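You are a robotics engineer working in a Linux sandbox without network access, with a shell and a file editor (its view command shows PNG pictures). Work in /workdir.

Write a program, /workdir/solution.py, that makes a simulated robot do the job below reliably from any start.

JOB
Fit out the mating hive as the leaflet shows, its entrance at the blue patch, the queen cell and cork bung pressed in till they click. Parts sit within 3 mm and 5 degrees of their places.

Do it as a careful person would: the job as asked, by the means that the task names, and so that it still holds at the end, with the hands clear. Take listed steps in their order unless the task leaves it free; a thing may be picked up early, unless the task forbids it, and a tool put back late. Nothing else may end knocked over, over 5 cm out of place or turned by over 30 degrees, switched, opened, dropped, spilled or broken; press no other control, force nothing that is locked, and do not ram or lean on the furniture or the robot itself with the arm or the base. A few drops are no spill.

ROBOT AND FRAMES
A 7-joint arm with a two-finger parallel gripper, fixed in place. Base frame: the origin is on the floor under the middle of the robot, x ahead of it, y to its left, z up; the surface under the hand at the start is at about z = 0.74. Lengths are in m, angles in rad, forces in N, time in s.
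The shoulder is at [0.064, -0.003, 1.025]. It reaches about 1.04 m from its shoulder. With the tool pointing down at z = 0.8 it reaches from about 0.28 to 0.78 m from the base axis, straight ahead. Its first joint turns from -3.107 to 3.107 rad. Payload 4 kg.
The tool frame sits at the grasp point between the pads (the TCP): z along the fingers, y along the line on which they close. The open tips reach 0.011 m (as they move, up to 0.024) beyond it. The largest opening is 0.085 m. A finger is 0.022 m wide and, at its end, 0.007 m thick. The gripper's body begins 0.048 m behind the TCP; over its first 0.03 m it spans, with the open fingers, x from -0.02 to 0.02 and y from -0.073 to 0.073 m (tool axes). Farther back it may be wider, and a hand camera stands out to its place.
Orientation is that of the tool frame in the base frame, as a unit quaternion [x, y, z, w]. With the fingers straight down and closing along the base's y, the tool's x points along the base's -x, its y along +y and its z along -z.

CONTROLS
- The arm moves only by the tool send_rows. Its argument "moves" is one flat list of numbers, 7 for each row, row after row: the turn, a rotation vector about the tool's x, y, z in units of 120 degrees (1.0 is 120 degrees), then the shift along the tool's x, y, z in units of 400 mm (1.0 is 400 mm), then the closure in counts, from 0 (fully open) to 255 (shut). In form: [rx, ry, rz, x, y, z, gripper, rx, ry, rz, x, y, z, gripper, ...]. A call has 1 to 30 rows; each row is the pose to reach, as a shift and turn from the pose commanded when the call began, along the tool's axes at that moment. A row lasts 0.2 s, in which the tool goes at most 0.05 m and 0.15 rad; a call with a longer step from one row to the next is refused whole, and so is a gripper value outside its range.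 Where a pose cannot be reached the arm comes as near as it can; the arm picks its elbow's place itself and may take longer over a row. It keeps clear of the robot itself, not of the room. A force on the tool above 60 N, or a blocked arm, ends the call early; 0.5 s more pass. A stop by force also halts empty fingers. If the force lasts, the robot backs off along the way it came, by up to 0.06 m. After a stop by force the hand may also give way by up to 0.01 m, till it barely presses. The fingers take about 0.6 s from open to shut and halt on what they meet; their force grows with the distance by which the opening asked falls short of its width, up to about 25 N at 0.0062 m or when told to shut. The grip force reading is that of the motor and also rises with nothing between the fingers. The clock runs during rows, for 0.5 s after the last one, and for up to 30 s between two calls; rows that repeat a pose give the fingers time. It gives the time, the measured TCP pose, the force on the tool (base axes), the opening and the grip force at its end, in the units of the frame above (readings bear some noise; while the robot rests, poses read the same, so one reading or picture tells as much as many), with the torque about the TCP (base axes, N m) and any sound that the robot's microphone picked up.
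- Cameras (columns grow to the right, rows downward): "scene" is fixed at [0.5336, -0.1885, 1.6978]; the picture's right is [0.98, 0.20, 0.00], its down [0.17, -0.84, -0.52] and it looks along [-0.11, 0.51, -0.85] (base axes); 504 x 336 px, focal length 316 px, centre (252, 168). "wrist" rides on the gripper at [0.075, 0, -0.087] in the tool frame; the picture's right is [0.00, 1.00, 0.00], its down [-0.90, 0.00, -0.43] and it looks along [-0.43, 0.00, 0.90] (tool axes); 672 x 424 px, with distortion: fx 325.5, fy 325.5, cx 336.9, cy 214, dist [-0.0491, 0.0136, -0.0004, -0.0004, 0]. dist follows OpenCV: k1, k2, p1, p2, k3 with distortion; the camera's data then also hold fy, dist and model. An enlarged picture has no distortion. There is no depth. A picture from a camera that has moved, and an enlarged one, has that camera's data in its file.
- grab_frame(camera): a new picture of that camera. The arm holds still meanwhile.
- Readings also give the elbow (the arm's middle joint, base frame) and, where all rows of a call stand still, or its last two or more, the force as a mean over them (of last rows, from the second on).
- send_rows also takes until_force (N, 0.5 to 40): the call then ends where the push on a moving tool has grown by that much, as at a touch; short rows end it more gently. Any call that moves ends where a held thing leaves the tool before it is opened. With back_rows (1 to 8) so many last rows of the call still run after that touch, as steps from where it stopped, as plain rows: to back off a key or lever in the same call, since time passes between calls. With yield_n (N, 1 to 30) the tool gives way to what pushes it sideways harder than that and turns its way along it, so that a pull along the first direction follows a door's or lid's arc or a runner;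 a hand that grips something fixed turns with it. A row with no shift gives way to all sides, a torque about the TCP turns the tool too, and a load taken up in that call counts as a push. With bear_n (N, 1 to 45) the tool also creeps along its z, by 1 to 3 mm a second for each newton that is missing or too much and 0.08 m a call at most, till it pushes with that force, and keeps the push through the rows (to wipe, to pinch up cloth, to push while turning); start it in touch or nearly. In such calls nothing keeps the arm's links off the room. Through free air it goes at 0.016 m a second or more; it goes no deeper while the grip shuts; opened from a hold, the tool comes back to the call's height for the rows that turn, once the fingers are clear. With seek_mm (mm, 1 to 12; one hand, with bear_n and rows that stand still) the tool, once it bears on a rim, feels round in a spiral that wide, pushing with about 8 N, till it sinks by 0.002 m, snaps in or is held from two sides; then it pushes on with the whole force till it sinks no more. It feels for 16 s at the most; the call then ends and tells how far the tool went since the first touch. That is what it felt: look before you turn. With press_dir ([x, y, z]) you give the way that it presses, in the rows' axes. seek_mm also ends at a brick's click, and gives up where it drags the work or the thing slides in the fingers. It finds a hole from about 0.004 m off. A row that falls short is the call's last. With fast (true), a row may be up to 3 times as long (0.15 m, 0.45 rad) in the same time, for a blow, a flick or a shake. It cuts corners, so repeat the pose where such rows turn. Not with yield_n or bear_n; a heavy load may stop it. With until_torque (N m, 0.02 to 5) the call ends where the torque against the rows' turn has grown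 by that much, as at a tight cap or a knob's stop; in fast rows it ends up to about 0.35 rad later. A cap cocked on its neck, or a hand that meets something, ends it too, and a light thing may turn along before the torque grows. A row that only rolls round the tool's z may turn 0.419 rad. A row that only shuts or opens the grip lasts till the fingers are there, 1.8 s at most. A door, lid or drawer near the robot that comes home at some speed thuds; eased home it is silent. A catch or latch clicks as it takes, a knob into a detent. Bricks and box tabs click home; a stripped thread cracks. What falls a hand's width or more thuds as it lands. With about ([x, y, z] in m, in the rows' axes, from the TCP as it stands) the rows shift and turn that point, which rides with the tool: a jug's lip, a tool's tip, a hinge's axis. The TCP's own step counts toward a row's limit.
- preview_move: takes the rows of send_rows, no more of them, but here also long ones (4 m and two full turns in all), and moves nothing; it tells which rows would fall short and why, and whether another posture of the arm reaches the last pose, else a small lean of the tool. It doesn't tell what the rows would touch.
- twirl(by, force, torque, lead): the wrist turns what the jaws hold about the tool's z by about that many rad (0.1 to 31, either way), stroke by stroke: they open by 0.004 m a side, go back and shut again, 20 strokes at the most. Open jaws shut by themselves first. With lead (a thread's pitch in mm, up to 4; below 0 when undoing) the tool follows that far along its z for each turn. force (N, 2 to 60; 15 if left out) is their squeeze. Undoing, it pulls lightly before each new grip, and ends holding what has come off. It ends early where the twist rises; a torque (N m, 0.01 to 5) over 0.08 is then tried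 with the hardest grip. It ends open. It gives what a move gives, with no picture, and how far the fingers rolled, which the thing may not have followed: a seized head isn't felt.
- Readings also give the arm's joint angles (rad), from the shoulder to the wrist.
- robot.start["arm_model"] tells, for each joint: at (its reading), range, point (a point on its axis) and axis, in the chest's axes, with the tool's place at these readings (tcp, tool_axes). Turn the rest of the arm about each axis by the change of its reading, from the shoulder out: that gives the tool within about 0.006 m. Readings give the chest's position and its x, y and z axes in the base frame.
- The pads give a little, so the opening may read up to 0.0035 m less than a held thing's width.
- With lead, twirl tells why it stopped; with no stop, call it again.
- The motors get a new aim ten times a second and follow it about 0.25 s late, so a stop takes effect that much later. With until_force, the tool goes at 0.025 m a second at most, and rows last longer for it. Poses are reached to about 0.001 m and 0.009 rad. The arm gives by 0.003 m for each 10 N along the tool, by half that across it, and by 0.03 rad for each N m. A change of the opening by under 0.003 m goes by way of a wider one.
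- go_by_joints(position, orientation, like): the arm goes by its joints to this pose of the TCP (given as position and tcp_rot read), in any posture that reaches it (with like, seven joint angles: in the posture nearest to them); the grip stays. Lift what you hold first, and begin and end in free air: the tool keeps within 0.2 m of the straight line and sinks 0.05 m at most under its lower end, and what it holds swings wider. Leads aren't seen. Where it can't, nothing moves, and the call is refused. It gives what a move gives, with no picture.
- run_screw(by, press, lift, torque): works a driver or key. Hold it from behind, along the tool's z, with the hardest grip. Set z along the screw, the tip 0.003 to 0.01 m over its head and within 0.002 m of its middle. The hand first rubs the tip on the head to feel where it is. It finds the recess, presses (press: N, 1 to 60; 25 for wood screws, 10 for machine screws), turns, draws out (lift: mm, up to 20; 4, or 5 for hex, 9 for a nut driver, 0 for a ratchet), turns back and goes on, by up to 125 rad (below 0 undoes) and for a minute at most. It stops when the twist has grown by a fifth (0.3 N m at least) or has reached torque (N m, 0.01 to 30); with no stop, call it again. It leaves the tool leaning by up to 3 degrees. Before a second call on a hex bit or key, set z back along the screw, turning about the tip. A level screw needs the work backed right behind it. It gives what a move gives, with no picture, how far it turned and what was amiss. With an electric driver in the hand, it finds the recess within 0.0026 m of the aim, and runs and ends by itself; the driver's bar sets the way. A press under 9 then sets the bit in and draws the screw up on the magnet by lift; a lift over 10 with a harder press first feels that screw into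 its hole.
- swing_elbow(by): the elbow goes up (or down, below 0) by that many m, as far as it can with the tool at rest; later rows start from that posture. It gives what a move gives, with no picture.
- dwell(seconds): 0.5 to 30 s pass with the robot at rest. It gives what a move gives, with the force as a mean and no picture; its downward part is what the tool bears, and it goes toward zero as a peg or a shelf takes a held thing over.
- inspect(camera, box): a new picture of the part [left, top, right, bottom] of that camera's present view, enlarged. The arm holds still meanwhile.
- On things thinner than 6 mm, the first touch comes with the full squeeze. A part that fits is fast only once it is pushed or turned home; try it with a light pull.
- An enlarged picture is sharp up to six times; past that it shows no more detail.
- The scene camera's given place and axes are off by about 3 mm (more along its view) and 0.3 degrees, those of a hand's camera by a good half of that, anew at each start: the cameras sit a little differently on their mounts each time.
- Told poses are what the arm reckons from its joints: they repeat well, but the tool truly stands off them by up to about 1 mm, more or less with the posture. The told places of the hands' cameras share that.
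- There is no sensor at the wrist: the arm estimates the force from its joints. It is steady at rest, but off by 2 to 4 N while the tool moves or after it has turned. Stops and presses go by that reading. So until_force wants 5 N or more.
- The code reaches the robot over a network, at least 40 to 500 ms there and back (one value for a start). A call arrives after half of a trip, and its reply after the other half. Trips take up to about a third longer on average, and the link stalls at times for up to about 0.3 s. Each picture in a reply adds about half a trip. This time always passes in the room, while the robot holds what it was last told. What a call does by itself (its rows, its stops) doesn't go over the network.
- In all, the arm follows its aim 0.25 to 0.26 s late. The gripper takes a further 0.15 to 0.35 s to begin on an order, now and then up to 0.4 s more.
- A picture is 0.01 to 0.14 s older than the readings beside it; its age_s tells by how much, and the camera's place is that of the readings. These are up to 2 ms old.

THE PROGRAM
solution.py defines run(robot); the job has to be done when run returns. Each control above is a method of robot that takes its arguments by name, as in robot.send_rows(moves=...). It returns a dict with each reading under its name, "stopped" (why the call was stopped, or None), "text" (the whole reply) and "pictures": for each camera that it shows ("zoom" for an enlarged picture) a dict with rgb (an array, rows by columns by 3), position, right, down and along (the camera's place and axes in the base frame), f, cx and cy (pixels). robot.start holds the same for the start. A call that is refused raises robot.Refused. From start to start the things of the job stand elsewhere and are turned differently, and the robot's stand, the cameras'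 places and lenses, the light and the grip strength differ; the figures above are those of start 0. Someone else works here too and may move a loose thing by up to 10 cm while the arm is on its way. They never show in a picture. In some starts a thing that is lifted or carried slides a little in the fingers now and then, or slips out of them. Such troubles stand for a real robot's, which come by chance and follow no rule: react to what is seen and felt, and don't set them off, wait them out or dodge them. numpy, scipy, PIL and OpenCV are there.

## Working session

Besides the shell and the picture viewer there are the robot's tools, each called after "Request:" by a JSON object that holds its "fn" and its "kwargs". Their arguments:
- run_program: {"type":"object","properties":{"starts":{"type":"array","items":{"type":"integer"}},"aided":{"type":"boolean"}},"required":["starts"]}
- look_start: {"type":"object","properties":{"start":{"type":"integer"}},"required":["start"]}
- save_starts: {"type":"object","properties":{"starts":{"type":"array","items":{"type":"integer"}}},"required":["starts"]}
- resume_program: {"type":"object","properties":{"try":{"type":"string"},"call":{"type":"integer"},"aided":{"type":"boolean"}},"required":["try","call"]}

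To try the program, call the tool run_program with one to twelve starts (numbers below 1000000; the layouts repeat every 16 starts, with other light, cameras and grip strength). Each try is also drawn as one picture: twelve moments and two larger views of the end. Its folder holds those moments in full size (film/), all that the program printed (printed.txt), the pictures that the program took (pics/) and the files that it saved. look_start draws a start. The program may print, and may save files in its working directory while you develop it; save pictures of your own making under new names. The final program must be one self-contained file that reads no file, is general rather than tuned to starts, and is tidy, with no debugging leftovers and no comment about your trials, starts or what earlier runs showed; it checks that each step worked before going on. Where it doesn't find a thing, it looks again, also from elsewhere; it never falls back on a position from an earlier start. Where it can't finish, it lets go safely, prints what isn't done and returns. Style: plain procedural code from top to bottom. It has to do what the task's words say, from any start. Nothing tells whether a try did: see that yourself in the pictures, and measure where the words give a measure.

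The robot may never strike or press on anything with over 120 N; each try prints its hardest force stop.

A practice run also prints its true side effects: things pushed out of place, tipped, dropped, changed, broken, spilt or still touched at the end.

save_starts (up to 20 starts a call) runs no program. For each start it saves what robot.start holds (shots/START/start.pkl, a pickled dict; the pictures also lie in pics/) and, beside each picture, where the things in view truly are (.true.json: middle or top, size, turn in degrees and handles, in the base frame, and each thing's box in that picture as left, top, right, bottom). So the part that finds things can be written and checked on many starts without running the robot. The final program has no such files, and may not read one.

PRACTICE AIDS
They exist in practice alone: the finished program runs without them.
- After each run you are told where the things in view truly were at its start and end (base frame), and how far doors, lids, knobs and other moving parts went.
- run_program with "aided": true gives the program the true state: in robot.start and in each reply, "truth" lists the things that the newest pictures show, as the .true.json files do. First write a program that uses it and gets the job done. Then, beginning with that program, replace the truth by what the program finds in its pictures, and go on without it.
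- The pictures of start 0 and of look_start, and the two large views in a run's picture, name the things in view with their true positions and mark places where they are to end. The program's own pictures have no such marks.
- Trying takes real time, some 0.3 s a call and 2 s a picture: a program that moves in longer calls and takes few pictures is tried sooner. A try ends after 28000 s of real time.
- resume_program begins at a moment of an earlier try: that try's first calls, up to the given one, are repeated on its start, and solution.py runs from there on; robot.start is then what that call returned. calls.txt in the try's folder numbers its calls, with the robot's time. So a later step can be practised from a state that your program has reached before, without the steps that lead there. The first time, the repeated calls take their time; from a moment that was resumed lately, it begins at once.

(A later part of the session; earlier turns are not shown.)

```bash
cd /workdir && cat dev/p5.py
```

```text
# ---------------------------------------------------------------- choosing a grasp

# For each part: what it sits on, its place there, and how high above that place it first meets its guides.
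SEATS = {"grille": ("floor", shift(-35, 0, -6), 7), "body": ("floor", shift(), 11),
         "gate": ("body", shift(-35, -71.4, 0), 25), "excluder": ("body", shift(57.8), 97),
         "tub": ("body", shift(91.3), 100), "fondant": ("body", shift(91.3, 0, 3), 97),
         **{f"frame {k + 1}": ("body", shift(33 * k - 99, 0, 18), 12) for k in range(5)},
         "crown": ("body", shift(z=94), 7), "cell": ("crown", shift(-49.5, 0, -12), 24),
         "bung": ("crown", shift(91, 0, 6), 6), "roof": ("crown", shift(z=-2), 28)}
ONE_WAY_ROUND = ("floor", "combs", "body", "crown")
ROUND = ("bung", "cell")
LOOSE = ("tub", "fondant")
# Where a part is pinched: a frame along whose y the fingers close, the width between them, half the breadth of the
# faces that they press, and how far down and up these faces the pads may go.
ACROSS = turn(z=90)
PINCHES = {"grille": [(shift(), 8, 20, 5.5, None)], "gate": [(ACROSS, 44, 3.3, 31, 20)],
           "excluder": [(ACROSS, 4, 54, 74, 22)], "tub": [(ACROSS, 50, 53, 79, 20)],
           "fondant": [(ACROSS, 36, 45, 66, 20)], "frame": [(ACROSS, 18, 61, 68, None)],
           "crown": [(shift(10) @ ACROSS, 20, 20, 13.5, None)], "roof": [(shift(), 20, 20, 43.5, None)],
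           "bung": [(shift(), 34, 17, 7.5, 18.5)],
           "cell": [(shift(), 24, 12, 25.3, 36.7), (shift(), 24, 16, 25.3, 36.7), (shift(), 14, 14, None, 23),
                    (shift(z=19) @ turn(x=90), 38, 12, -9, None), (shift(z=19) @ turn(x=-90), 38, 12, -9, None)]}
AMPLE = 2.0


def pinch(spot, tilt, width, cost=0.0):
    """A grasp in a part's frame, with the middle of the finger tips at the spot."""
    return {"pose": spot @ DOWN @ turn(y=tilt) @ shift(z=-tip_reach(width)), "width": width, "cost": cost}


def grasps_for(name):
    tilts = [side * tilt for tilt in (8, 16, 24, 32, 40, 48, 56, 75, 90, 105, 124, 132, 140, 160) for side in (1, -1)] + [0, 180]
    if name == "body":
        spots = [(x, y, 0, 12, abs(x) / 5) for x in (0, -33, 30, -66, -90, 90) for y in (-62, 62)]
        spots += [(x, y, 90, 11, 12 + abs(y) / 4) for x in (-124.5, 124.5) for y in (0, -25, 25)]
        return [pinch(shift(x, y, 70 + 11 * abs(sin(tilt))) @ turn(z=yaw + flip), tilt, width, cost)
                for x, y, yaw, width, cost in spots for flip in (0, 180) for tilt in tilts if abs(tilt) <= 40]
    grasps = []
    for rank, (site, width, half, low, high) in enumerate(PINCHES[kind_of(name)]):
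        for tilt in [tilt for tilt in tilts if (low if abs(tilt) <= 90 else high)]:
            aside = np.sign(tilt) * min(half - 1.2 - 11 * abs(cos(tilt)), (20 - half) * sin(tilt) ** 2)
            height = low + 11 * abs(sin(tilt)) if abs(tilt) <= 90 else high - 11 * abs(sin(tilt))
            grasps += [pinch(site @ turn(z=flip) @ shift(aside, 0, height), tilt, width, 12 * rank)
                       for flip in ((0, 180) if name in ONE_WAY_ROUND else (0,))]
    return grasps


def spins_of(name):
    """The turns that leave a part as it is."""
    return [turn(z=yaw) for yaw in range(0, 360, 360 if name in ONE_WAY_ROUND else 10 if name in ROUND else 180)]


def seat_of(name):
    base, place, _ = SEATS[name]
    return state["places"][base] @ place


def hand_room(tool, opening, name, enough=6.0):
    """How much room the hand has at a pose and on its way straight down to it."""
    skin = apply(tool, hand_model(opening)["skin"])
    if skin[:, 2].min() < TABLE - 1 or skin[hand_model(opening)["skin"][:, 2] < -10, 2].min() < TABLE + 6:
        return -9.0
    return clearance(np.concatenate([skin, skin + 12 * UP, skin[::3] + 60 * UP]), (name,), enough)


def strain(tool, rise):
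    """How awkward a pose and the one above it are for the arm; endless out of reach."""
    lean = angle_between(tool[:3, 2], -UP)
    joints = posture(tool) if lean < 62 else None
    if joints is None or posture(shift(z=rise) @ tool) is None:
        return np.inf
    roll = max(abs(joints[6]), abs(joints[4] + joints[6]))
    return (0.6 * lean + 0.02 * roll + 0.2 * max(0.0, roll - 140) + max(0.0, roll - 180)
            + 0.3 * max(0.0, 40 - joints[3]) + 0.3 * max(0.0, joints[5] - 100))


def taking_cost(name, tool, width):
    """What it costs to get the fingers round a part, how wide they should open, and the room that they have."""
    room, spare = max((min(hand_room(tool, width + spare, name), spare / 2), spare) for spare in (14, 9, 5, 3))
    cost = 0.7 * (6 - room) ** 2 + 60 * max(0.0, AMPLE - room) if room > 0.3 else np.inf
    return cost, {"opening": min(85, width + spare), "room": room}


def putting_cost(name, tool, width):
    """What it costs to let a part go, and how far above its place that must be for the fingers to fit."""
    for height in range(34 if name in LOOSE else 12 if kind_of(name) == "frame" else 1):
        if hand_room(shift(z=height) @ tool, width + 4, name, 1.0) > 0.4:
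            return 3.0 * height, {"height": height}
    return np.inf, {}


def cheapest(name, grasp, poses, rise, cost_at, limit):
    """The best of a part's poses for a grasp: its cost, the pose, and the details that cost_at gives."""
    best = limit, None, None
    for effort, k in sorted((strain(pose @ grasp["pose"], rise), k) for k, pose in enumerate(poses)):
        if effort >= best[0]:
            break
        cost, detail = cost_at(name, poses[k] @ grasp["pose"], grasp["width"])
        cost += sum(60 for failed in state["failures"] if pose_gap(failed, poses[k] @ grasp["pose"]) < 25)
        if effort + cost < best[0]:
            best = effort + cost, poses[k], detail
    return best


def plan_move(name, targets, rise):
    """The best way to take a part from where it is to one of the targets, or None."""
    pose, best = state["places"][name], {"cost": 1000}
    if name in ROUND and abs(pose[2, 2]) < 0.9:
        pose = pose @ turn(z=heading(pose[2, :2]))
    sources = [pose @ spin for spin in spins_of(name)]
    for grasp in sorted(grasps_for(name), key=lambda grasp: grasp["cost"] + 30 * (pose @ grasp["pose"])[2, 2]):
        limit = best["cost"] - grasp["cost"]
        if min(strain(target @ grasp["pose"], rise) for target in targets) >= limit:
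            continue
        taking, source, at_source = cheapest(name, grasp, sources, 45, taking_cost, limit)
        putting, target, at_target = cheapest(name, grasp, targets, rise, putting_cost, limit - taking)
        if target is not None:
            best = dict(grasp, cost=grasp["cost"] + taking + putting, name=name, source=source, target=target,
                        **at_source, **at_target)
    return best if "target" in best else None


def bench_poses(name, attitudes):
    """Poses of a part on the freest patches of the table; a lying part lies across the arm's reach."""
    spots = [from_polar((bearing, radius, TABLE + 8, 0, 0, 0))[:3, 3]
             for bearing in np.arange(-150, 150, 2.5) for radius in range(360, 661, 25)]
    radius = model_of(name)["size"] / 2
    rooms = [(min(clearance([spot], enough=radius + 90), 1.5 * on_table(spot)), spot) for spot in spots if on_table(spot) > 30]
    chosen = []
    for _, spot in best_first((room - 0.05 * abs(length(spot - SHOULDER) - 580), spot) for room, spot in rooms):
        if len(chosen) < 2 and all(length(spot - other) > 100 for other in chosen):
            chosen.append(spot)
    poses = [shift(*spot[:2]) @ turn(z=yaw) @ resting(name, attitude, TABLE)
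             for spot in chosen for yaw in range(0, 360, 20) for attitude in attitudes]
    return [pose for pose in poses if clearance(apply(pose, skin_of(name)), (name,)) > 8
            and -0.5 < pose[:2, 2] @ unit((pose[:3, 3] - SHOULDER)[:2]) < 0.2]


def plan_aside(name, attitudes=None):
    """A move to a free patch of the table."""
    targets = bench_poses(name, attitudes or [state["places"][name]])
    return plan_move(name, targets, 45) if targets else None


def ample(plan):
    return plan is not None and plan["room"] >= AMPLE


def plan_onward(name):
    """A move into the part's seat or, failing that, to a pose from which it gets there more easily."""
    plans = [plan_move(name, [seat_of(name) @ spin for spin in spins_of(name)], SEATS[name][2] + 30)]
    plans[0] = plans[0] and dict(plans[0], seated=True)
    upward = state["places"][name][2, 2]
    for attitudes, useful in (([np.eye(4)], name != "gate" and upward > -0.7), ([turn(y=90), turn(y=-90)], upward < -0.5),
                              (None, upward < 0.7)):
        if useful and not ample(plans[-1]):
            plans.append(plan_aside(name, attitudes))
    return plans[-1] if ample(plans[-1]) else next((plan for plan in plans if plan), None)


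def plan_if(name, changes):
    """The move that a part would get if other things stood elsewhere, or nowhere (None)."""
    places = state["places"]
    state["places"] = {other: pose for other, pose in {**places, **changes}.items() if pose is not None}
    plan = plan_onward(name)
    state["places"] = places
    return plan


def plan_for(name):
    """The next move toward seating a part.  That may be to put a thing aside that is in the way."""
    places = state["places"]
    if name == "body":
        for small in ROUND:
            built = {other: None for other in list(SEATS)[:list(SEATS).index(small)]}
            built.update(body=seat_of("body"), crown=seat_of("body") @ SEATS["crown"][1])
            if small in places and small not in state["set aside"] and not ample(plan_if(small, built)):
                aside = plan_aside(small)
                if ample(aside):
                    return aside
    plan = plan_onward(name)
    others = [other for other in SEATS if other in places and other not in (name, *RACK, "gate", *state["done"], *state["set aside"])]
    for other in sorted(others, key=lambda other: model_of(other)["size"]) if not ample(plan) else ():
        if length(apply(places[other], skin_of(other)) - middle_of(name, places[name])).min() < 200:
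            aside = plan_aside(other) if ample(plan_if(name, {other: None})) else None
            if ample(aside) or aside and not plan:
                return aside
    return plan
```

```bash
cd /workdir && cat dev/p6.py; cat dev/hooks.py
```

```text
# ---------------------------------------------------------------- taking and putting

def above(pose, height):
    """The pose lifted by a height, or by as much of it as the arm reaches."""
    while height > 0 and posture(shift(z=height) @ pose) is None:
        height -= 5
    return shift(z=max(height, 0)) @ pose


def home_in(goal, heights, way=UP, point=(0, 0, 0)):
    """Near a pose in steps, and learn on the way how far the arm keeps a point of the tool off its aim there."""
    for height in heights:
        lag = apply(state["aim"], point) - apply(state["tool"], point)
        state["lag"] = 0.6 * state["lag"] + 0.4 * lag.clip(-1.2, 1.2)
        stopped = move(shift(*(state["lag"] + height * way)) @ goal, stride=12.0, rest=1, until_force=10)
        if stopped:
            return stopped
    return None


def feel_round():
    """Bear lightly on a rim and feel round till the held part sinks in."""
    send([state["aim"]] * 2, bear_n=8, seek_mm=3, press_dir=(-state["aim"][2, :3]).tolist())
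    state["aim"] = state["tool"]


def holding(plan):
    return abs(state["opening"] - plan["width"]) < min(3.5, plan["width"] / 2)


def find_again(name, pose):
    """Look for a part round where it was last known to be, then all over the table."""
    dbg('FIND AGAIN', name, brief(pose))
    return hunt(name, middle_of(name, pose), 170) or hunt(name, state["places"]["floor"][:3, 3], 600)


def all_in_place():
    """Tell whether the loose parts near the hand are where they were, and find those again that are not."""
    view, places, calm = snap(), state["places"], True
    for name, pose in [(name, places[name]) for name in SEATS if name in places and name not in state["done"]]:
        near = length(apply(pose, skin_of(name))[:, :2] - view["tool"][:2, 3]).min() < 170
        if near and colour_share(name, pose, [view])[1] > 0.5:
            score, seen = relocate(name, pose, view, 120)
            dbg('  wide', name, round(score, 2), round(length(middle_of(name, seen) - middle_of(name, pose)), 1))
            if score < 0.3 or length(middle_of(name, seen) - middle_of(name, pose)) > 6:
                calm &= find_again(name, pose) and length(middle_of(name, places[name]) - middle_of(name, pose)) < 4
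    return calm


def take(plan):
    """Pick a part up, and tell whether the fingers hold it."""
    name, pose = plan["name"], plan["source"]
    goal = pose @ plan["pose"]
    tips = apply(goal, hand_model(plan["opening"])["skin"])[:, 2].min()
    over = corners_of(name, pose)[:, 2].max() - tips
    if not (travel(above(goal, max(over + 60, TABLE + 130 - tips)), 85) and all_in_place()):
        return False
    grip(plan["opening"])
    if not travel(shift(z=over + 14) @ goal):
        state["failures"].append(goal)
        return False
    score, seen = relocate(name, pose, snap(corners_of(name, pose), 20), 60)
    dbg(' seen', name, brief(inverse(pose) @ seen), round(score, 2), 'joints', np.degrees(state["joints"]).round())
    if score < SURE or length(middle_of(name, seen) - middle_of(name, pose)) > 5:
        move(above(goal, over + 100))
        if find_again(name, pose) and length(middle_of(name, state["places"][name]) - middle_of(name, pose)) < 4:
            state["failures"].append(goal)
        return False
    state["places"][name], goal = seen, seen @ plan["pose"]
    stopped = home_in(goal, [over + 8, over + 4]) or feel(shift(*state["lag"]) @ goal)
    dbg(' down', stopped, brief(inverse(goal) @ state["tool"]), state["force"])
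    if not stopped or pose_gap(goal, state["tool"]) < 3:
        grip(plan["width"] - 3.5 if name == "cell" and plan["width"] > 30 else 0)
        dbg(' shut', state["opening"], state["reply"]["grip_force"], brief(inverse(goal) @ state["tool"]), state["force"])
        if holding(plan):
            state["held"] = (name, inverse(plan["pose"]))
            del state["places"][name]
            way = seen[:3, 2] if seen[2, 2] > 0.99 else UP
            stopped = feel(shift(*(35 * way)) @ state["aim"], force=25, stride=5)
            dbg(' lifted', stopped, state["opening"], state["force"])
            return True
        grip(plan["opening"])
    state["failures"].append(goal)
    move(above(goal, over + 30))
    return False


def look_in_hand(view):
    """Measure how the part lies in the fingers; it may have slid down or swung there."""
    name, in_hand = state["held"]
    pose, tool = view["tool"] @ in_hand, view["tool"]
    pivot, found = shift(*apply(tool, (0, 0, 15))) @ turn(z=heading(tool[:3, 1]) - 90), []
    slides = [shift(z=-down) for down in (0, 3, 6, 9, 13)]
    swings = [shift(z=-down) @ slip for down in (1, 6) for k in range(-18, 19, 6) for slip in (turn(y=k), shift(k))]
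    for slips, spread, doubt in ((slides, (0.8, 0.3, 1.5, 1, 1.2, 0.5), 0.0), (swings, (2, 0.3, 3, 1, 3, 0.5), 0.12)):
        if not found or best_first(found)[0][0] < 0.62:
            for slip in slips:
                seen, score, _ = fit(name, pivot @ slip @ inverse(pivot) @ pose, [view], spread, pivot)
                found.append((score - doubt + 0.003 * slip[2, 3], seen))
    score, seen = best_first(found)[0]
    dbg(' in hand', name, brief(inverse(pose) @ seen), round(score, 2), len(found))
    if score > 0.8 * SURE:
        state["held"] = (name, inverse(tool) @ seen)
    return score


def look_at_work(name):
    """Measure the held part and its seat in one picture."""
    base = SEATS[name][0]
    view = snap(np.concatenate([corners_of(name, state["tool"] @ state["held"][1]), corners_of(name, seat_of(name))]), 25)
    look_in_hand(view)
    view["screens"].append((model_of(name), view["tool"] @ state["held"][1], 1.0))
    pose, support, _ = fit(base, state["places"][base], [view], (1, 1, 0.3, 0.05, 0.05, 0.3))
    dbg(' base', base, brief(inverse(state["places"][base]) @ pose), round(support, 2), 'joints', np.degrees(state["joints"]).round())
    if support > SURE and name not in ("crown", "roof"):
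        change = pose @ inverse(state["places"][base])
        for part in ("floor", *state["done"]):
            state["places"][part] = change @ state["places"][part]


def let_go(plan):
    """Open the fingers a little, note where the part is left, and draw the hand away."""
    name, in_hand = state["held"]
    move(shift(z=state["tool"][2, 3] - state["aim"][2, 3]) @ state["aim"])
    state["held"], state["places"][name] = None, state["tool"] @ in_hand
    grip(plan["width"] + (10 if hand_room(state["tool"], plan["width"] + 10, name) > 2 else 4))
    feel(shift(z=25) @ state["aim"], force=12, stride=5)
    move(above(state["aim"], 35))


def insert(plan):
    """Carry the held part to its seat and ease it in.  Tells whether it went in, and leaves the fingers shut."""
    name, entry = plan["name"], SEATS[plan["name"]][2]
    way_round, hangs = inverse(seat_of(name)) @ plan["target"], kind_of(name) == "frame"

    def tool_at(x=0.0, y=0.0, z=0.0):
        return seat_of(name) @ shift(x, y, z) @ way_round @ inverse(state["held"][1])

    def is_in(height):
        slack = 8.0 if name in ("gate", "excluder", "tub", "fondant") else 2.5
        return state["tool"][2, 3] < tool_at(z=height + slack)[2, 3] or name in ROUND and state["clicked"]

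    for attempt, (x, y) in enumerate(((0, 0), (0, 0), (0, 1.2), (0, -1.2), (1.2, 0), (-1.2, 0))):
        for off_wall, height in ((-8, 115), (-8, entry + 14)) if name == "gate" else ((0, entry + 18),):
            if not (holding(plan) and travel(tool_at(0, off_wall, height))):
                return False
            look_at_work(name)
        height = putting_cost(name, tool_at(), plan["width"])[1].get("height", plan["height"])
        leading = apply(inverse(tool_at()) @ seat_of(name), (0, 0, 70 if hangs else 0))
        state["clicked"] = False
        stopped = not holding(plan) or home_in(tool_at(x, y), entry + np.array([10, 7, 4.5, 2.5]), point=leading)
        for z, stride in ((max(entry - 8, height), 1.5), (height + 3, 4.0), (height or -12, 1.0)):
            if not stopped and tool_at(z=z)[2, 3] < state["aim"][2, 3]:
                stopped = feel(shift(*state["lag"]) @ tool_at(x, y, z), stride=stride)
        dbg(' inserted', str(stopped)[:50], height, brief(inverse(tool_at()) @ state["tool"]), state["force"], state["clicked"])
        if not holding(plan):
            return False
        if not is_in(height) or hangs and stopped:
            look_in_hand(snap(corners_of(name, state["tool"] @ state["held"][1]), 25))
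        if not is_in(height) and (not hangs or attempt > 3):
            feel_round()
            dbg(' felt round', brief(inverse(tool_at()) @ state["tool"]), state["force"], state["clicked"])
        if is_in(height) and not (hangs and stopped and height > 6 and attempt < 4):
            return holding(plan)
        feel(shift(z=tool_at(z=entry + 14)[2, 3] - state["aim"][2, 3]) @ state["aim"], force=25)
    return False


def set_down(plan):
    """Carry the held part to its patch of the table and lower it till it rests there."""
    name = plan["name"]
    if not (holding(plan) and travel(shift(z=20) @ plan["target"] @ inverse(state["held"][1]))):
        return False
    look_in_hand(snap(corners_of(name, state["tool"] @ state["held"][1]), 25))
    goal = plan["target"] @ inverse(state["held"][1])
    if not feel(shift(z=4) @ goal):
        feel(shift(z=-4) @ goal, force=6, stride=1)
    dbg(' set down', brief(inverse(goal) @ state["tool"]), state["force"])
    return holding(plan)


def fondant_in_tub(view):
    """The fondant's pose in the tub, with a score; there only its top shows, brighter than all round it."""
    rims = [rim_of(15.2 + more, 42.2 + more, 80) for more in (-0.7, 0.7)]
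    poses = [seat_of("fondant") @ shift(x, y) @ turn(z=yaw)
             for x in np.arange(-7.2, 7.3, 0.4) for y in np.arange(-8, 8.1, 0.4) for yaw in np.arange(-6.4, 6.5, 0.8)]
    inner, outer = (np.log(10 + sample(view["rgb"], project(view, np.array([apply(pose, rim) for pose in poses]))[0]).mean(2))
                    for rim in rims)
    scores = np.tanh((inner - outer) / 0.25).mean(1)
    return scores.max() - 0.15, poses[scores.argmax()]


def seen_in_seat(name):
    """The pose in which pictures show a part in or near its seat, from a second side if need be; or None."""
    seat, views = seat_of(name), []
    middle, front = middle_of(name, seat), -state["places"]["floor"][:3, 1]
    spread = np.array([1, 1, 1, 0.5, 0.1 if kind_of(name) == "frame" else 0.5, 0.5])
    grip(85)
    near = length(apply(inverse(state["tool"]), middle) - (0, 0, 110)) < 110
    for direction in (None if near else UP, UP + 0.5 * front):
        if direction is None or look_over(middle, 230 + model_of(name)["size"] / 3, direction):
            views.append(snap(corners_of(name, seat), 20))
            if name == "fondant":
                score, pose = fondant_in_tub(views[-1])
            else:
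                score, pose = best_first((support - doubt, pose) for slack, doubt in ((1.5, 0), (5, 0.06))
                                         for pose, support, _ in [fit(name, seat, views, slack * spread)])[0]
            dbg('SEATED', name, brief(inverse(seat) @ pose), [round(float(score), 2)], colour_share(name, pose, views))
            if score > SURE and (off_seat(name, pose) < 3 or name in LOOSE and abs(pose[2, 3] - seat[2, 3]) < 3):
                return pose
    return None


def off_seat(name, pose):
    """How far a part is from its seat; 5 degrees count as 3.5 mm."""
    seat = seat_of(name)
    return max(length(middle_of(name, pose) - middle_of(name, seat)),
               0.7 * min(length(rotation_of(inverse(seat @ spin) @ pose)) for spin in spins_of(name)))


def tips_over(name, pose, height, opening):
    """Bring the finger tips over a part's middle.  Gives the tool's pose with the tips at a height on it, or None."""
    tool = min((pose @ spin @ shift(z=height + tip_reach(opening)) @ DOWN for spin in spins_of(name)),
               key=lambda tool: strain(tool, 30))
    return tool if travel(shift(z=30) @ tool, opening) and not home_in(tool, (24, 20)) else None


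def centre_tub():
    """Spread the fingers in the tub, and sweep them to where its long walls belong."""
    seat = seat_of("tub")
    tool = tips_over("tub", seat, 85, 76)
    if tool is not None and not feel(shift(*state["lag"]) @ tool):
        for opening in (76, 85):
            grip(opening)
            for x in (-11, 10.5, 0):
                feel(shift(*(state["lag"] + x * seat[:3, 0])) @ tool, force=12, stride=3)
    move(above(state["aim"], 80))


def bear_on(name, pose, force):
    """Press on a part's top with the shut fingers, and draw it along to the middle of its seat."""
    tool = tips_over(name, pose, model_of(name)["high"][2], 0)
    if tool is not None and (feel(shift(z=3) @ tool) or feel(shift(z=-8) @ tool, force=6, stride=1)):
        way = (seat_of(name) - pose)[:2, 3] * (name in LOOSE)
        send([shift(*(share * way)) @ state["aim"] for share in np.linspace(-1, 1.1, 14).clip(0)], bear_n=force)
        state["aim"] = state["tool"]
    move(above(state["aim"], 80))


def settle(name):
    """Tell whether a part sits in its seat.  Loose fits are eased to its middle, and plugs pressed till they click."""
    state["places"][name] = seat_of(name)
    for attempt in range(5):
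        tub = seen_in_seat("tub") if name == "fondant" else None
        pose = seen_in_seat(name)
        if pose is None:
            return False
        state["places"][name], tub = blend(seat_of(name), pose, 0.5), pose if name == "tub" else tub
        if attempt < 4 and tub is not None and off_seat("tub", tub) > 1.4 + 0.3 * attempt:
            centre_tub()
        elif attempt < 4 and name == "fondant" and off_seat(name, pose) > 1.4 + 0.2 * attempt:
            bear_on(name, pose, 20)
        elif attempt < 2 and name in ROUND and not state["clicked"]:
            bear_on(name, pose, 20 + 15 * attempt)
        else:
            return off_seat(name, pose) < 3 or name in LOOSE


def install(name):
    """Get a part into its seat, and tell whether it sits there."""
    places = state["places"]
    state["failures"] = []
    find_leaflet()
    for _ in range(12):
        if name not in places and not hunt(name, places["floor"][:3, 3], 600):
            return False
        plan = plan_for(name)
        dbg('PLAN', name, plan and {k: (brief(v) if np.ndim(v) else v) for k, v in plan.items()})
        if plan is None:
            return False
        if not take(plan):
            continue
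        part = plan["name"]
        if insert(plan) if plan.get("seated") else set_down(plan):
            let_go(plan)
            if not plan.get("seated"):
                state["set aside"] += [part] if part != name else []
                find_again(part, places[part])
                continue
            if settle(name):
                return True
            find_again(part, places[part])
        elif holding(plan):
            if not set_down(dict(plan, target=plan["source"])) and holding(plan):
                feel(shift(z=-200) @ state["aim"])
            let_go(plan)
            find_again(part, places[part])
        else:
            pose, state["held"] = state["tool"] @ state["held"][1], None
            dbg('LOST', part, brief(pose), 'hive', brief(inverse(places["floor"]) @ pose), 'from', brief(inverse(plan["source"]) @ pose))
            move(above(state["aim"], 60))
            find_again(part, pose)
    return False


def run(robot):
    state.clear()
    state.update({"robot": robot, "held": None, "mount": MOUNT, "lag": np.zeros(3), "done": [], "set aside": [],
                  "places": {"robot": shift(*SHOULDER[:2], TABLE)}, "table": np.zeros((1, 3))})
    take_readings(robot.start)
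    state.update(aim=state["tool"], closure=255 * max(0.0, 1 - state["opening"] / 85),
                 lens=view_of(robot.start["pictures"]["wrist"]))
    move(shift(z=max(0, 1100 - state["aim"][2, 3])) @ state["aim"], 45)
    go_by_joints(from_polar((polar(state["aim"])[0], 430, 1130, 0, 0, 0)))
    if find_floor():
        survey()
        for name in SEATS:
            if not install(name):
                break
            state["done"].append(name)
    move(above(state["aim"], 80))
    missing = [name for name in SEATS if name not in state["done"]]
    print("Not fitted: " + ", ".join(missing) if missing else "The hive is fitted out.")


# ---- development hooks
import pickle, builtins, traceback
LOG = []
TRUTH = {}
class Spy:
    def __init__(s, robot): s.r = robot; s.start = robot.start; s.Refused = robot.Refused; s.n = 0; s.last = None
    def __getattr__(s, k):
        def call(**kw):
            s.n += 1
            try: r = getattr(s.r, k)(**kw); s.last = r
            except s.Refused as e:
                s.n -= 1; dbg('REFUSED', k, e); raise
            if 'clock' in r: TRUTH['clock'] = r['clock']
            if r.get('truth'): TRUTH['now'] = r['truth']
            extra = [l for l in r['text'].split('\n') if l.split(':')[0] not in ('clock','position','tcp_rot','wrist_force','torque','opening','grip_force','joint angles','elbow','chest position','chest axes',"joints allow a turn about the tool's z of")]
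            extra = [l for l in extra if 'as much as was asked' not in l and 'mean' not in l[:40]]
            if extra and k not in ('inspect', 'grab_frame'): dbg('   >>', k, extra)
            return r
        return call
def dbg(*a):
    with open('dev.txt', 'a') as f: builtins.print('[%s %.0fs p%d]' % (getattr(state.get('robot'), 'n', ''), TRUTH.get('clock', 0), len(LOG) - 1), *a, file=f)
def print(*a):
    dbg('PRINT', *a); builtins.print(*a)
_snap = snap
def snap(*a, **k):
    v = _snap(*a, **k); r = state['robot'].last
    import sys
    LOG.append(dict(new=1, n=state['robot'].n, picture=dict(r['pictures']['zoom'], rgb=None, jpg=cv2.imencode('.jpg', r['pictures']['zoom']['rgb'], [cv2.IMWRITE_JPEG_QUALITY, 98, cv2.IMWRITE_JPEG_SAMPLING_FACTOR, cv2.IMWRITE_JPEG_SAMPLING_FACTOR_444])[1]), clock=TRUTH.get('clock'), truth=r.get('truth'), tool=v['tool'], mount=state['mount'], opening=state['opening'],
                    places=dict(state['places']), done=list(state['done']), held=state['held'], by=sys._getframe(1).f_code.co_name, fits=[]))
    v['id'] = len(LOG) - 1
    return v
_fit = fit
def fit(name, pose, views, spread, pivot=None, screens=None):
    out = _fit(name, pose, views, spread, pivot, screens)
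    if LOG: LOG[-1]['fits'].append(dict(name=name, start=pose, views=[v.get('id') for v in views], spread=spread, pivot=pivot, pose=out[0], support=out[1]))
    return out
def brief(T): return '%s %s' % (np.round(T[:3, 3], 1), np.round(rotation_of(T), 2))
_run = run
def run(robot):
    np.set_printoptions(suppress=True, precision=2, linewidth=200)
    try: _run(Spy(robot))
    except Exception: builtins.print(traceback.format_exc())
    finally:
        import resource; u = resource.getrusage(0); dbg('USAGE', u.ru_maxrss // 1024, 'MB', round(u.ru_utime), 's cpu')
        pickle.dump(dict(log=LOG, start=dict(robot.start), places=state.get('places'), mount=state.get('mount')), open('log.pkl', 'wb'))
```

```bash
cd /workdir && cat tmp/cl.py tmp/t4.py tmp/ed.py; cat dev/e9.py; cat dev/off.py | head -80
```

```text
from scipy.spatial import KDTree
def depth_in_things(points, skip=None):
    """How deep each point lies in the table or a known thing; below 0 outside them all."""
    return np.max([TABLE - points[:, 2]] + [depth_in(piece, apply(inverse(pose), points)) for name, pose in state["places"].items()
                                            if name != skip for piece in model_of(name)["solids"]], 0)


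def edge_cloud(name, views):
    """Points in space on edges of a thing's colour that belong to no known thing, from views side by side."""
    first, eye, heights = views[0], views[0]["camera"][:3, 3], np.arange(TABLE - 20, TABLE + 250, 2.0)
    images = [np.log(cv2.GaussianBlur(view["rgb"], (0, 0), 0.8) + 25) for view in views]
    slopes = np.stack([cv2.Scharr(images[0], -1, *order, scale=30) for order in ((1, 0), (0, 1))])
    tinted = cv2.dilate(cv2.erode(coloured(name, first["rgb"]).astype(np.uint8), np.ones((2, 2))), np.ones((7, 7)))
    pixels = np.argwhere(cv2.Canny(*slopes.astype(np.int16), 14, 36, L2gradient=True) & tinted)[:, ::-1]
    pixels = pixels[::len(pixels) // 15000 + 1]
    if not len(pixels):
        return np.zeros((0, 3))
    slopes = slopes[:, pixels[:, 1], pixels[:, 0]].T
    each = np.arange(len(pixels))
    across = unit(slopes[length(slopes).argmax(0), each])
    patch = np.stack([a * across + b * across[:, ::-1] * (1, -1) for b in (-3, 0, 3) for a in (-4, -1.3, 1.3, 4)], 1)

    def rises(image, spots):
        return np.diff(sample(image, spots[:, None] + patch).reshape(-1, 3, 4, 3), axis=2).reshape(-1, 27)

    rays = np.c_[(pixels - first["centre"]) / first["focal"], np.ones(len(pixels))] @ first["camera"][:3, :3].T
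    layers = eye + rays * ((heights[heights < eye[2] - 90, None] - eye[2]) / np.minimum(rays[:, 2], -0.05))[..., None]
    wanted = rises(images[0], pixels)
    costs = np.array([np.mean([(length(rises(image, project(view, layer)[0]) - wanted) / (length(wanted) + 1e-6)).clip(0, 1)
                               for view, image in zip(views[1:], images[1:])], 0) for layer in layers])
    best = costs.argmin(0)
    rival = np.where(abs(np.arange(len(layers))[:, None] - best) > 12, costs, np.inf).min(0)
    points = layers[best, each][costs[best, each] < np.minimum(0.8 * rival, 0.55)]
    points = points[depth_in_things(points, name) < -3]
    return points[~hidden(eye, points, [(shape, pose, 3.0) for shape, pose, _ in first["screens"]] + screens_for(name))]


def sunk(name, pose):
    """How deep a thing at a pose would lie in the table or in other things."""
    return np.percentile(depth_in_things(apply(pose, model_of(name)["filling"]), name), 97)


def cloud_guesses(name, views, near, reach):
    """Poses in any attitude that lay a thing's edges on its edge cloud within reach of a point, the likeliest first."""
    shape, dice, cloud = model_of(name), np.random.default_rng(0), edge_cloud(name, views)
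    cloud = cloud[length(cloud[:, :2] - near[:2]) < reach + shape["size"] / 2]
    step = 1 + shape["size"] / 100
    cloud = cloud[np.unique((cloud / step).round(), axis=0, return_index=True)[1]]
    cloud = dice.permutation(cloud[KDTree(cloud).query(cloud, 5)[0][:, -1] < 4 * step])[:350]
    if len(cloud) < 12:
        return []
    thickness = (shape["high"] - shape["low"]).min()
    targets = np.r_[np.insert(shape["dots"][0], 3, 0, 1), np.insert(shape["filling"], 3, thickness / 2, 1)]
    origin, count = shape["middle"] - 0.8 * shape["size"], int(1.6 * shape["size"] / step)
    grid = origin + step * np.indices((count,) * 3).reshape(3, -1).T
    nearest = targets[KDTree(targets).query(np.insert(grid, 3, 0, 1), eps=0.2)[1]].astype(np.float32)
    turns = Rotation.random(1200, dice).as_matrix().astype(np.float32)
    close = length(dice.choice(cloud, 1200)[:, None] - cloud) < 0.6 * shape["size"]
    centres = (close @ cloud / close.sum(1)[:, None])[:, None].astype(np.float32)
    anchors = (shape["middle"] + dice.choice(shape["dots"][0], 1200))[:, None].astype(np.float32) / 2
    cloud = cloud.astype(np.float32)
    for blur in np.geomspace(shape["size"] / 5, 1.3 * step, 36).tolist():
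        local = (cloud - centres) @ turns + anchors
        cells = ((local - origin.astype(np.float32)) / step + 0.5).astype(np.int32).clip(0, count - 1)
        mates = nearest[(cells[..., 0] * count + cells[..., 1]) * count + cells[..., 2]]
        weights = np.exp(-(((mates[..., :3] - local) ** 2).sum(2) + mates[..., 3] ** 2) / (2 * blur ** 2))[:, None] + 1e-9
        total = weights.sum(2, keepdims=True)
        centres, anchors = weights @ cloud / total, weights @ mates[..., :3] / total
        left, _, right = np.linalg.svd((cloud - centres).transpose(0, 2, 1) * weights @ (mates[..., :3] - anchors))
        left[:, :, 2] *= np.linalg.det(left @ right)[:, None]
        turns = left @ right
    found = []
    for k in np.argsort(-total.ravel())[:150]:
        pose = shift(*centres[k, 0]) @ turn(*Rotation.from_matrix(turns[k]).as_rotvec(degrees=True)) @ shift(*-anchors[k, 0])
        shown = ~hidden(views[0]["camera"][:3, 3], cloud, [(shape, pose, -1.5 * step)])
        found.append((weights[k, 0] @ shown * colour_share(name, pose, views[:1])[0] * (sunk(name, pose) < 3 * step), pose))
    return distinct(name, best_first(found), 8)


def distinct(name, found, count):
    """The first few of the scored poses that differ from each other."""
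    chosen = []
    for score, pose in found:
        gaps = [length(corners_of(name, pose)[:, None] - corners_of(name, other)).min(1).max() for _, other in chosen]
        if len(chosen) < count and score > 0 and min(gaps, default=99) > 4 + model_of(name)["size"] / 25:
            chosen.append((score, pose))
    return chosen
exec(open('/workdir/dev/off.py').read());exec(open('tmp/cl.py').read())
C=pickle.load(open('tmp/drops.pkl','rb'));load('018_start70');ims=[];solved={}
for k in eval(sys.argv[1]):
    c=C[k];n=c['name'];vs=[V(e) for e in c['es'][:5]];state['places']={n:p for n,p in c['es'][0]['places'].items() if not n.startswith('block ')}
    state['places'].update(solved.get(c['run'],{}));state['places'].pop(n,None)
    if n in('grille','body'): state['places'].pop('body',None)
    tc=np.array(c['truth']['centre'])*1000
    t0=time.time();G=cloud_guesses(n,vs,middle_of(n,c['pose']),170);t=time.time()-t0
    a=np.degrees(6/model_of(n)['size'])
    F=best_first([(*weigh(n,p,vs,(2,2,3,a,a,a)),j,g) for j,(g,p) in enumerate(G)])
    print(k,n,'tilt',c['truth']['tilt'],'%.0fs'%t,' | '.join('%.2f #%d g%.0f d%.0f t%.0f'%(s,j,g,length(middle_of(n,p)-tc),angle_between(p[:3,2],UP)) for s,p,j,g in F[:3]),flush=True)
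    if F and length(middle_of(n,F[0][1])-tc)<15: solved.setdefault(c['run'],{})[n]=F[0][1]
    im=draw(vs[0],[(n,F[0][1])] if F else [],k=1.5);m=(project(vs[0],tc)[0].clip((110,105),(562,319))*1.5).astype(int)
    ims+=[label(im[m[1]-157:m[1]+157,m[0]-165:m[0]+165],'%d %s'%(k,n))]
save(mont(ims,4),sys.argv[2] if len(sys.argv)>2 else 'tmp/a.png')
def sub(f,a,b,n=1):
    f='/workdir/dev/%s.py'%f;s=open(f).read()
    assert s.count(a)==n,(f,s.count(a),a)
    open(f,'w').write(s.replace(a,b))
def func(f,name,new):
    import re
    f='/workdir/dev/%s.py'%f;s=open(f).read()
    m=re.search(r'^def %s\(.*?\n\n\n'%name,s,re.S|re.M);assert m,name
    open(f,'w').write(s[:m.start()]+(new.strip('\n')+'\n\n\n' if new.strip() else '')+s[m.end():])
DROP = {}
_send = send
def send(poses, **options):
    if DROP.get('armed') and state["held"] and len(poses) > 10 and not options:
        DROP['armed'] = False
        k = int(DROP['rng'].integers(6, max(7, min(len(poses) - 4, 27))))
        moves = []
        for i, pose in enumerate(poses[:k + 3]):
            step = inverse(state["aim"]) @ pose
            moves += [*(rotation_of(step) / 120), *(step[:3, 3] / 400), state["closure"] if i < k else max(0, 255 * (1 - (state["opening"] + 5) / 85))]
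        take_readings(state["robot"].send_rows(moves=[float(v) for v in moves]))
        state["aim"] = poses[:k + 3][-1] if not state["reply"]["stopped"] else state["tool"]
        dbg('INDUCED', k, len(poses))
        grip(0)
        return "lost"
    return _send(poses, **options)
def stereo(point):
    views = []
    if look_over(point, 400):
        centre = state["aim"]; axes = (centre @ state["mount"])[:3, :2]
        for step in ((0, 0), (1, 0), (0, 1), (-1, 0), (0, -1)):
            move(shift(*(30 * axes @ step)) @ centre, rest=1)
            views.append(snap())
    return views
TN={'hive body':'body','floor grille':'grille','feeder tub':'tub','comb frame':'frame','fondant block':'fondant','entrance gate':'gate','crown board':'crown','hive roof':'roof','queen excluder':'excluder','queen cell':'cell','cork bung':'bung'}
def oblique(name, c):
    for az in (0, 120):
        if look_over(c, 260 + model_of(name)["size"] / 3, UP + 0.5 * apply(turn(z=az - 60), unit((SHOULDER - c) * (1, 1, 0)))):
            snap(c[None], model_of(name)["size"] / 2 + 25)
def drop(name):
    state["failures"] = []
    for _ in range(3):
        plan = plan_onward(name) if name in state["places"] else None
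        if plan and take(plan): break
    else: return
    DROP['armed'] = True
    if insert(plan) if plan.get("seated") else set_down(plan):
        let_go(plan); DROP['armed'] = False
        return
    pose, state["held"] = state["tool"] @ state["held"][1], None
    move(above(state["aim"], 60))
    m = middle_of(name, pose); first = len(LOG)
    stereo(np.r_[m[:2], TABLE + 20])
    ts = [t for e in LOG[first:] for t in e['truth'] or [] if TN.get(t['name']) == kind_of(name)
          and all(length(np.array(t['centre']) * 1000 - middle_of(o, p)) > 12 for o, p in state["places"].items() if kind_of(o) == kind_of(name))
          and all(length(np.array(t['centre']) * 1000 - c) > 12 for c in DROP['old'])]
    if ts:
        t = min(ts, key=lambda t: length(np.array(t['centre']) * 1000 - m)); c = np.array(t['centre']) * 1000
        DROP['old'].append(c)
        dbg('DROPPED', name, first, 'at', apply(inverse(state["places"]["floor"]), m).round(), 'rests', apply(inverse(state["places"]["floor"]), c).round(), 'tilt', t['tilt'], 'yaw', round(wrap(t['yaw'] - heading(state["places"]["floor"][:3, 0]))))
        LOG[first]['drop'] = dict(name=name, pose=pose, truth=t)
        oblique(name, c)
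        state["places"]["block %d" % first] = shift(*c)
    else: dbg('DROPPED', name, first, 'unseen')
def run(robot):
    state.clear()
    state.update({"robot": robot, "held": None, "mount": MOUNT, "lag": np.zeros(3), "done": [], "set aside": [],
                  "places": {"robot": shift(*SHOULDER[:2], TABLE)}, "table": np.zeros((1, 3))})
    take_readings(robot.start)
    DROP.update(rng=np.random.default_rng(int(robot.start["pictures"]["wrist"]["rgb"].sum())), old=[])
    state.update(aim=state["tool"], closure=0, lens=view_of(robot.start["pictures"]["wrist"]))
    move(shift(z=max(0, 1100 - state["aim"][2, 3])) @ state["aim"], 45)
    go_by_joints(from_polar((polar(state["aim"])[0], 430, 1130, 0, 0, 0)))
    find_floor(); survey()
    seq = ["body,-gate,excluder,tub,fondant,-frame 1,-frame 3,-frame 5,-crown",
           "body,excluder,-tub,-fondant,-frame 2,-frame 4",
           "body,-gate,-excluder,-tub,-frame 1,crown,-cell,-bung,-roof",
           "body,-excluder,tub,-fondant,frame 1,-frame 2,-crown,-cell",
           "-grille,-body"][DROP['rng'].choice(5, p=[.25, .2, .25, .15, .15])]
    dbg('SEQ', seq)
    for name in seq.split(','):
        if name[0] == '-':
            state["places"].setdefault("body", seat_of("body"))
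            fake = [b for b in ("tub", "crown") if SEATS[name[1:]][0] == b and b not in state["done"]]
            for b in fake: state["places"][b] = seat_of(b)
            drop(name[1:])
            for b in fake: del state["places"][b]
        elif install(name): state["done"].append(name)
        else: dbg('FAILED', name); break
def find_again(name, pose):
    return hunt(name, middle_of(name, pose), 170)
"""offline helpers"""
import sys,pickle,numpy as np,cv2,time,os,glob
os.chdir('/workdir')
np.set_printoptions(suppress=True,precision=2,linewidth=200)
for _f in sorted(glob.glob('dev/p[0-9].py')): exec(compile(open(_f).read(),_f,'exec'))
TN={'hive body':'body','floor grille':'grille','feeder tub':'tub','comb frame':'frame','fondant block':'fondant','entrance gate':'gate','crown board':'crown','hive roof':'roof','queen excluder':'excluder','queen cell':'cell','cork bung':'bung','leaflet':'leaflet'}
def rundir(run):
    if isinstance(run,int): return sorted(glob.glob('runs/%03d_*'%run))[0]
    return run if run.startswith('runs') else 'runs/'+run
def load(run):
    D=pickle.load(open(rundir(run)+'/log.pkl','rb'))
    state.clear();state.update(held=None,places={},table=np.zeros((1,3)))
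    take_readings(D['start']);state['lens']=view_of(D['start']['pictures']['wrist'])
    state['mount']=state['told mount']=MOUNT;state['woff']=(state['lens']['camera']@inverse(MOUNT))[:3,3]-state['tool'][:3,3];state['aim']=state['tool']
    return D
def V(e,mount=None):
    if e['picture']['rgb'] is None: e['picture']['rgb']=cv2.imdecode(e['picture']['jpg'],1)
    v=view_of(e['picture']);v['tool']=e['tool'] if 'new' in e else shift(*-state['woff'])@v['camera']@inverse(MOUNT);v['camera']=v['tool']@(e['mount'] if mount is None else mount)
    v['screens']=[(hand_model(e['opening'])['fingers'],v['tool'],1.0)];v['raw']=e['picture']['rgb'];return v
def brief(T): return '%s %s'%(np.round(T[:3,3],2),np.round(rotation_of(T),2))
def bright(im,g=.75): return ((np.clip(im,0,255)/255.)**g*255).astype(np.uint8)
def dots(im,px,col=(0,255,255),r=10,k=1):
    for q in px:
        q=(q+.5)*k-.5
        if abs(q).max()<5000: cv2.circle(im,(int(q[0]*16),int(q[1]*16)),r,col,-1,cv2.LINE_AA,4)
    return im
def draw(v,items,k=1,screens=None):
    im=bright(v.get('raw',v['rgb']))
    if k!=1: im=cv2.resize(im,None,fx=k,fy=k,interpolation=cv2.INTER_CUBIC)
    im=np.ascontiguousarray(im)
    cols=[(0,255,255),(255,0,255),(0,255,0),(255,0,0),(80,80,255)]
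    for i,(n,p) in enumerate(items):
        dots(im,project(v,visible_dots(n,p,v,screens_for(n) if screens is None else screens)[0])[0],cols[i%5],k=k)
    return im
def mont(ims,n):
    w=max(i.shape[1] for i in ims);h=max(i.shape[0] for i in ims)
    W=np.zeros((h*((len(ims)+n-1)//n),w*n,3),np.uint8)
    for k,i in enumerate(ims): W[h*(k//n):h*(k//n)+i.shape[0],w*(k%n):w*(k%n)+i.shape[1]]=i
    return W
def save(im,n='tmp/a.png'): cv2.imwrite(n,np.ascontiguousarray(im[...,::-1]))
def label(im,t,y=14): 
    im=np.ascontiguousarray(im);cv2.putText(im,t,(4,y),0,.5,(0,0,0),3);cv2.putText(im,t,(4,y),0,.5,(255,255,0),1);return im
SURV=sorted(glob.glob('runs/009_*'))+sorted(glob.glob('runs/010_*'))
def rect(v,T,z,xr,yr,s=4,axis=2,step=10,g=.7):
    xs=np.arange(xr[0],xr[1],1/s);ys=np.arange(yr[1],yr[0],-1/s);X,Y=np.meshgrid(xs,ys)
    L=[X,Y];L.insert(axis,X*0+z)
    q=project(v,apply(T,np.stack(L,-1)))[0].astype(np.float32)
    im=bright(cv2.remap(v['raw'],q[...,0],q[...,1],cv2.INTER_CUBIC),g)
    for x in range(int(np.ceil(xr[0]/step))*step,xr[1],step):
        cv2.putText(im,str(x),(int((x-xr[0])*s)-10,10),0,.35,(0,255,255))
        for y in range(int(np.ceil(yr[0]/step))*step,yr[1],step):
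            cv2.circle(im,(int((x-xr[0])*s),int((yr[1]-y)*s)),1,(0,255,255),-1)
            cv2.putText(im,str(y),(0,int((yr[1]-y)*s)+3),0,.35,(0,255,255))
    return im
def true_pose(t):
    k=TN[t['name']];c=np.array(t['centre'])*1000
    if k=='body': return shift(*c)@turn(z=t['yaw'])@shift(0,5,-50)
    return shift(*c)@turn(z=t['yaw'])@turn(y=t.get('tilt',0) if k=='cell' else 0)@shift(0,0,-MODELS[k]['middle'][2])
def true_places(entries):
    T={};fr={}
    for e in entries:
        for t in e['truth'] or []:
            if t['name'] not in TN: continue
            if TN[t['name']]=='frame': fr[round(t['centre'][1]*100)]=true_pose(t)
            else: T[TN[t['name']]]=true_pose(t)
    for i,k in enumerate(sorted(fr,reverse=True)): T['frame %d'%(i+1)]=fr[k]
    return T
def edge_report(name,obs,edges,reach=2.0,axes=None):
    """obs = [(view,pose,screens)]; for each edge: 3D offset (model frame) of the strongest image edge"""
    for a,b in np.array(edges,float).reshape(-1,2,3):
        P0,W0=dotted([(a,b)],max(1.0,length(b-a)/20));A=[];r=[]
        for v,T,scr in obs:
            P=apply(T,P0);W=W0@T[:3,:3].T;eye=v['camera'][:3,3]
            q,d=project(v,P);ok=in_frame(v,q,8)&~hidden(eye,P,[(model_of(name),T,-.4)]+v['screens']+scr)
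            if ok.sum()<3: continue
            P,W,q,d=P[ok],W[ok],q[ok],d[ok];t=unit(project(v,P+.1*W)[0]-q);n=t[:,::-1]*[1,-1]
            sc=v['focal']/d.mean();Lp=max(reach*sc,2.5);s=np.arange(-Lp-1,Lp+1.01,.25)
            pr=sum(sample(v['rgb'],q[:,None]+n[:,None]*s[None,:,None]+t[:,None]*k) for k in(-3,-1.5,0,1.5,3))/5
            G=length(pr[:,6:]-pr[:,:-6]).mean(0);s=s[3:-3];j=G.argmax()
            if j in(0,len(s)-1) or G[j]<3: continue
```

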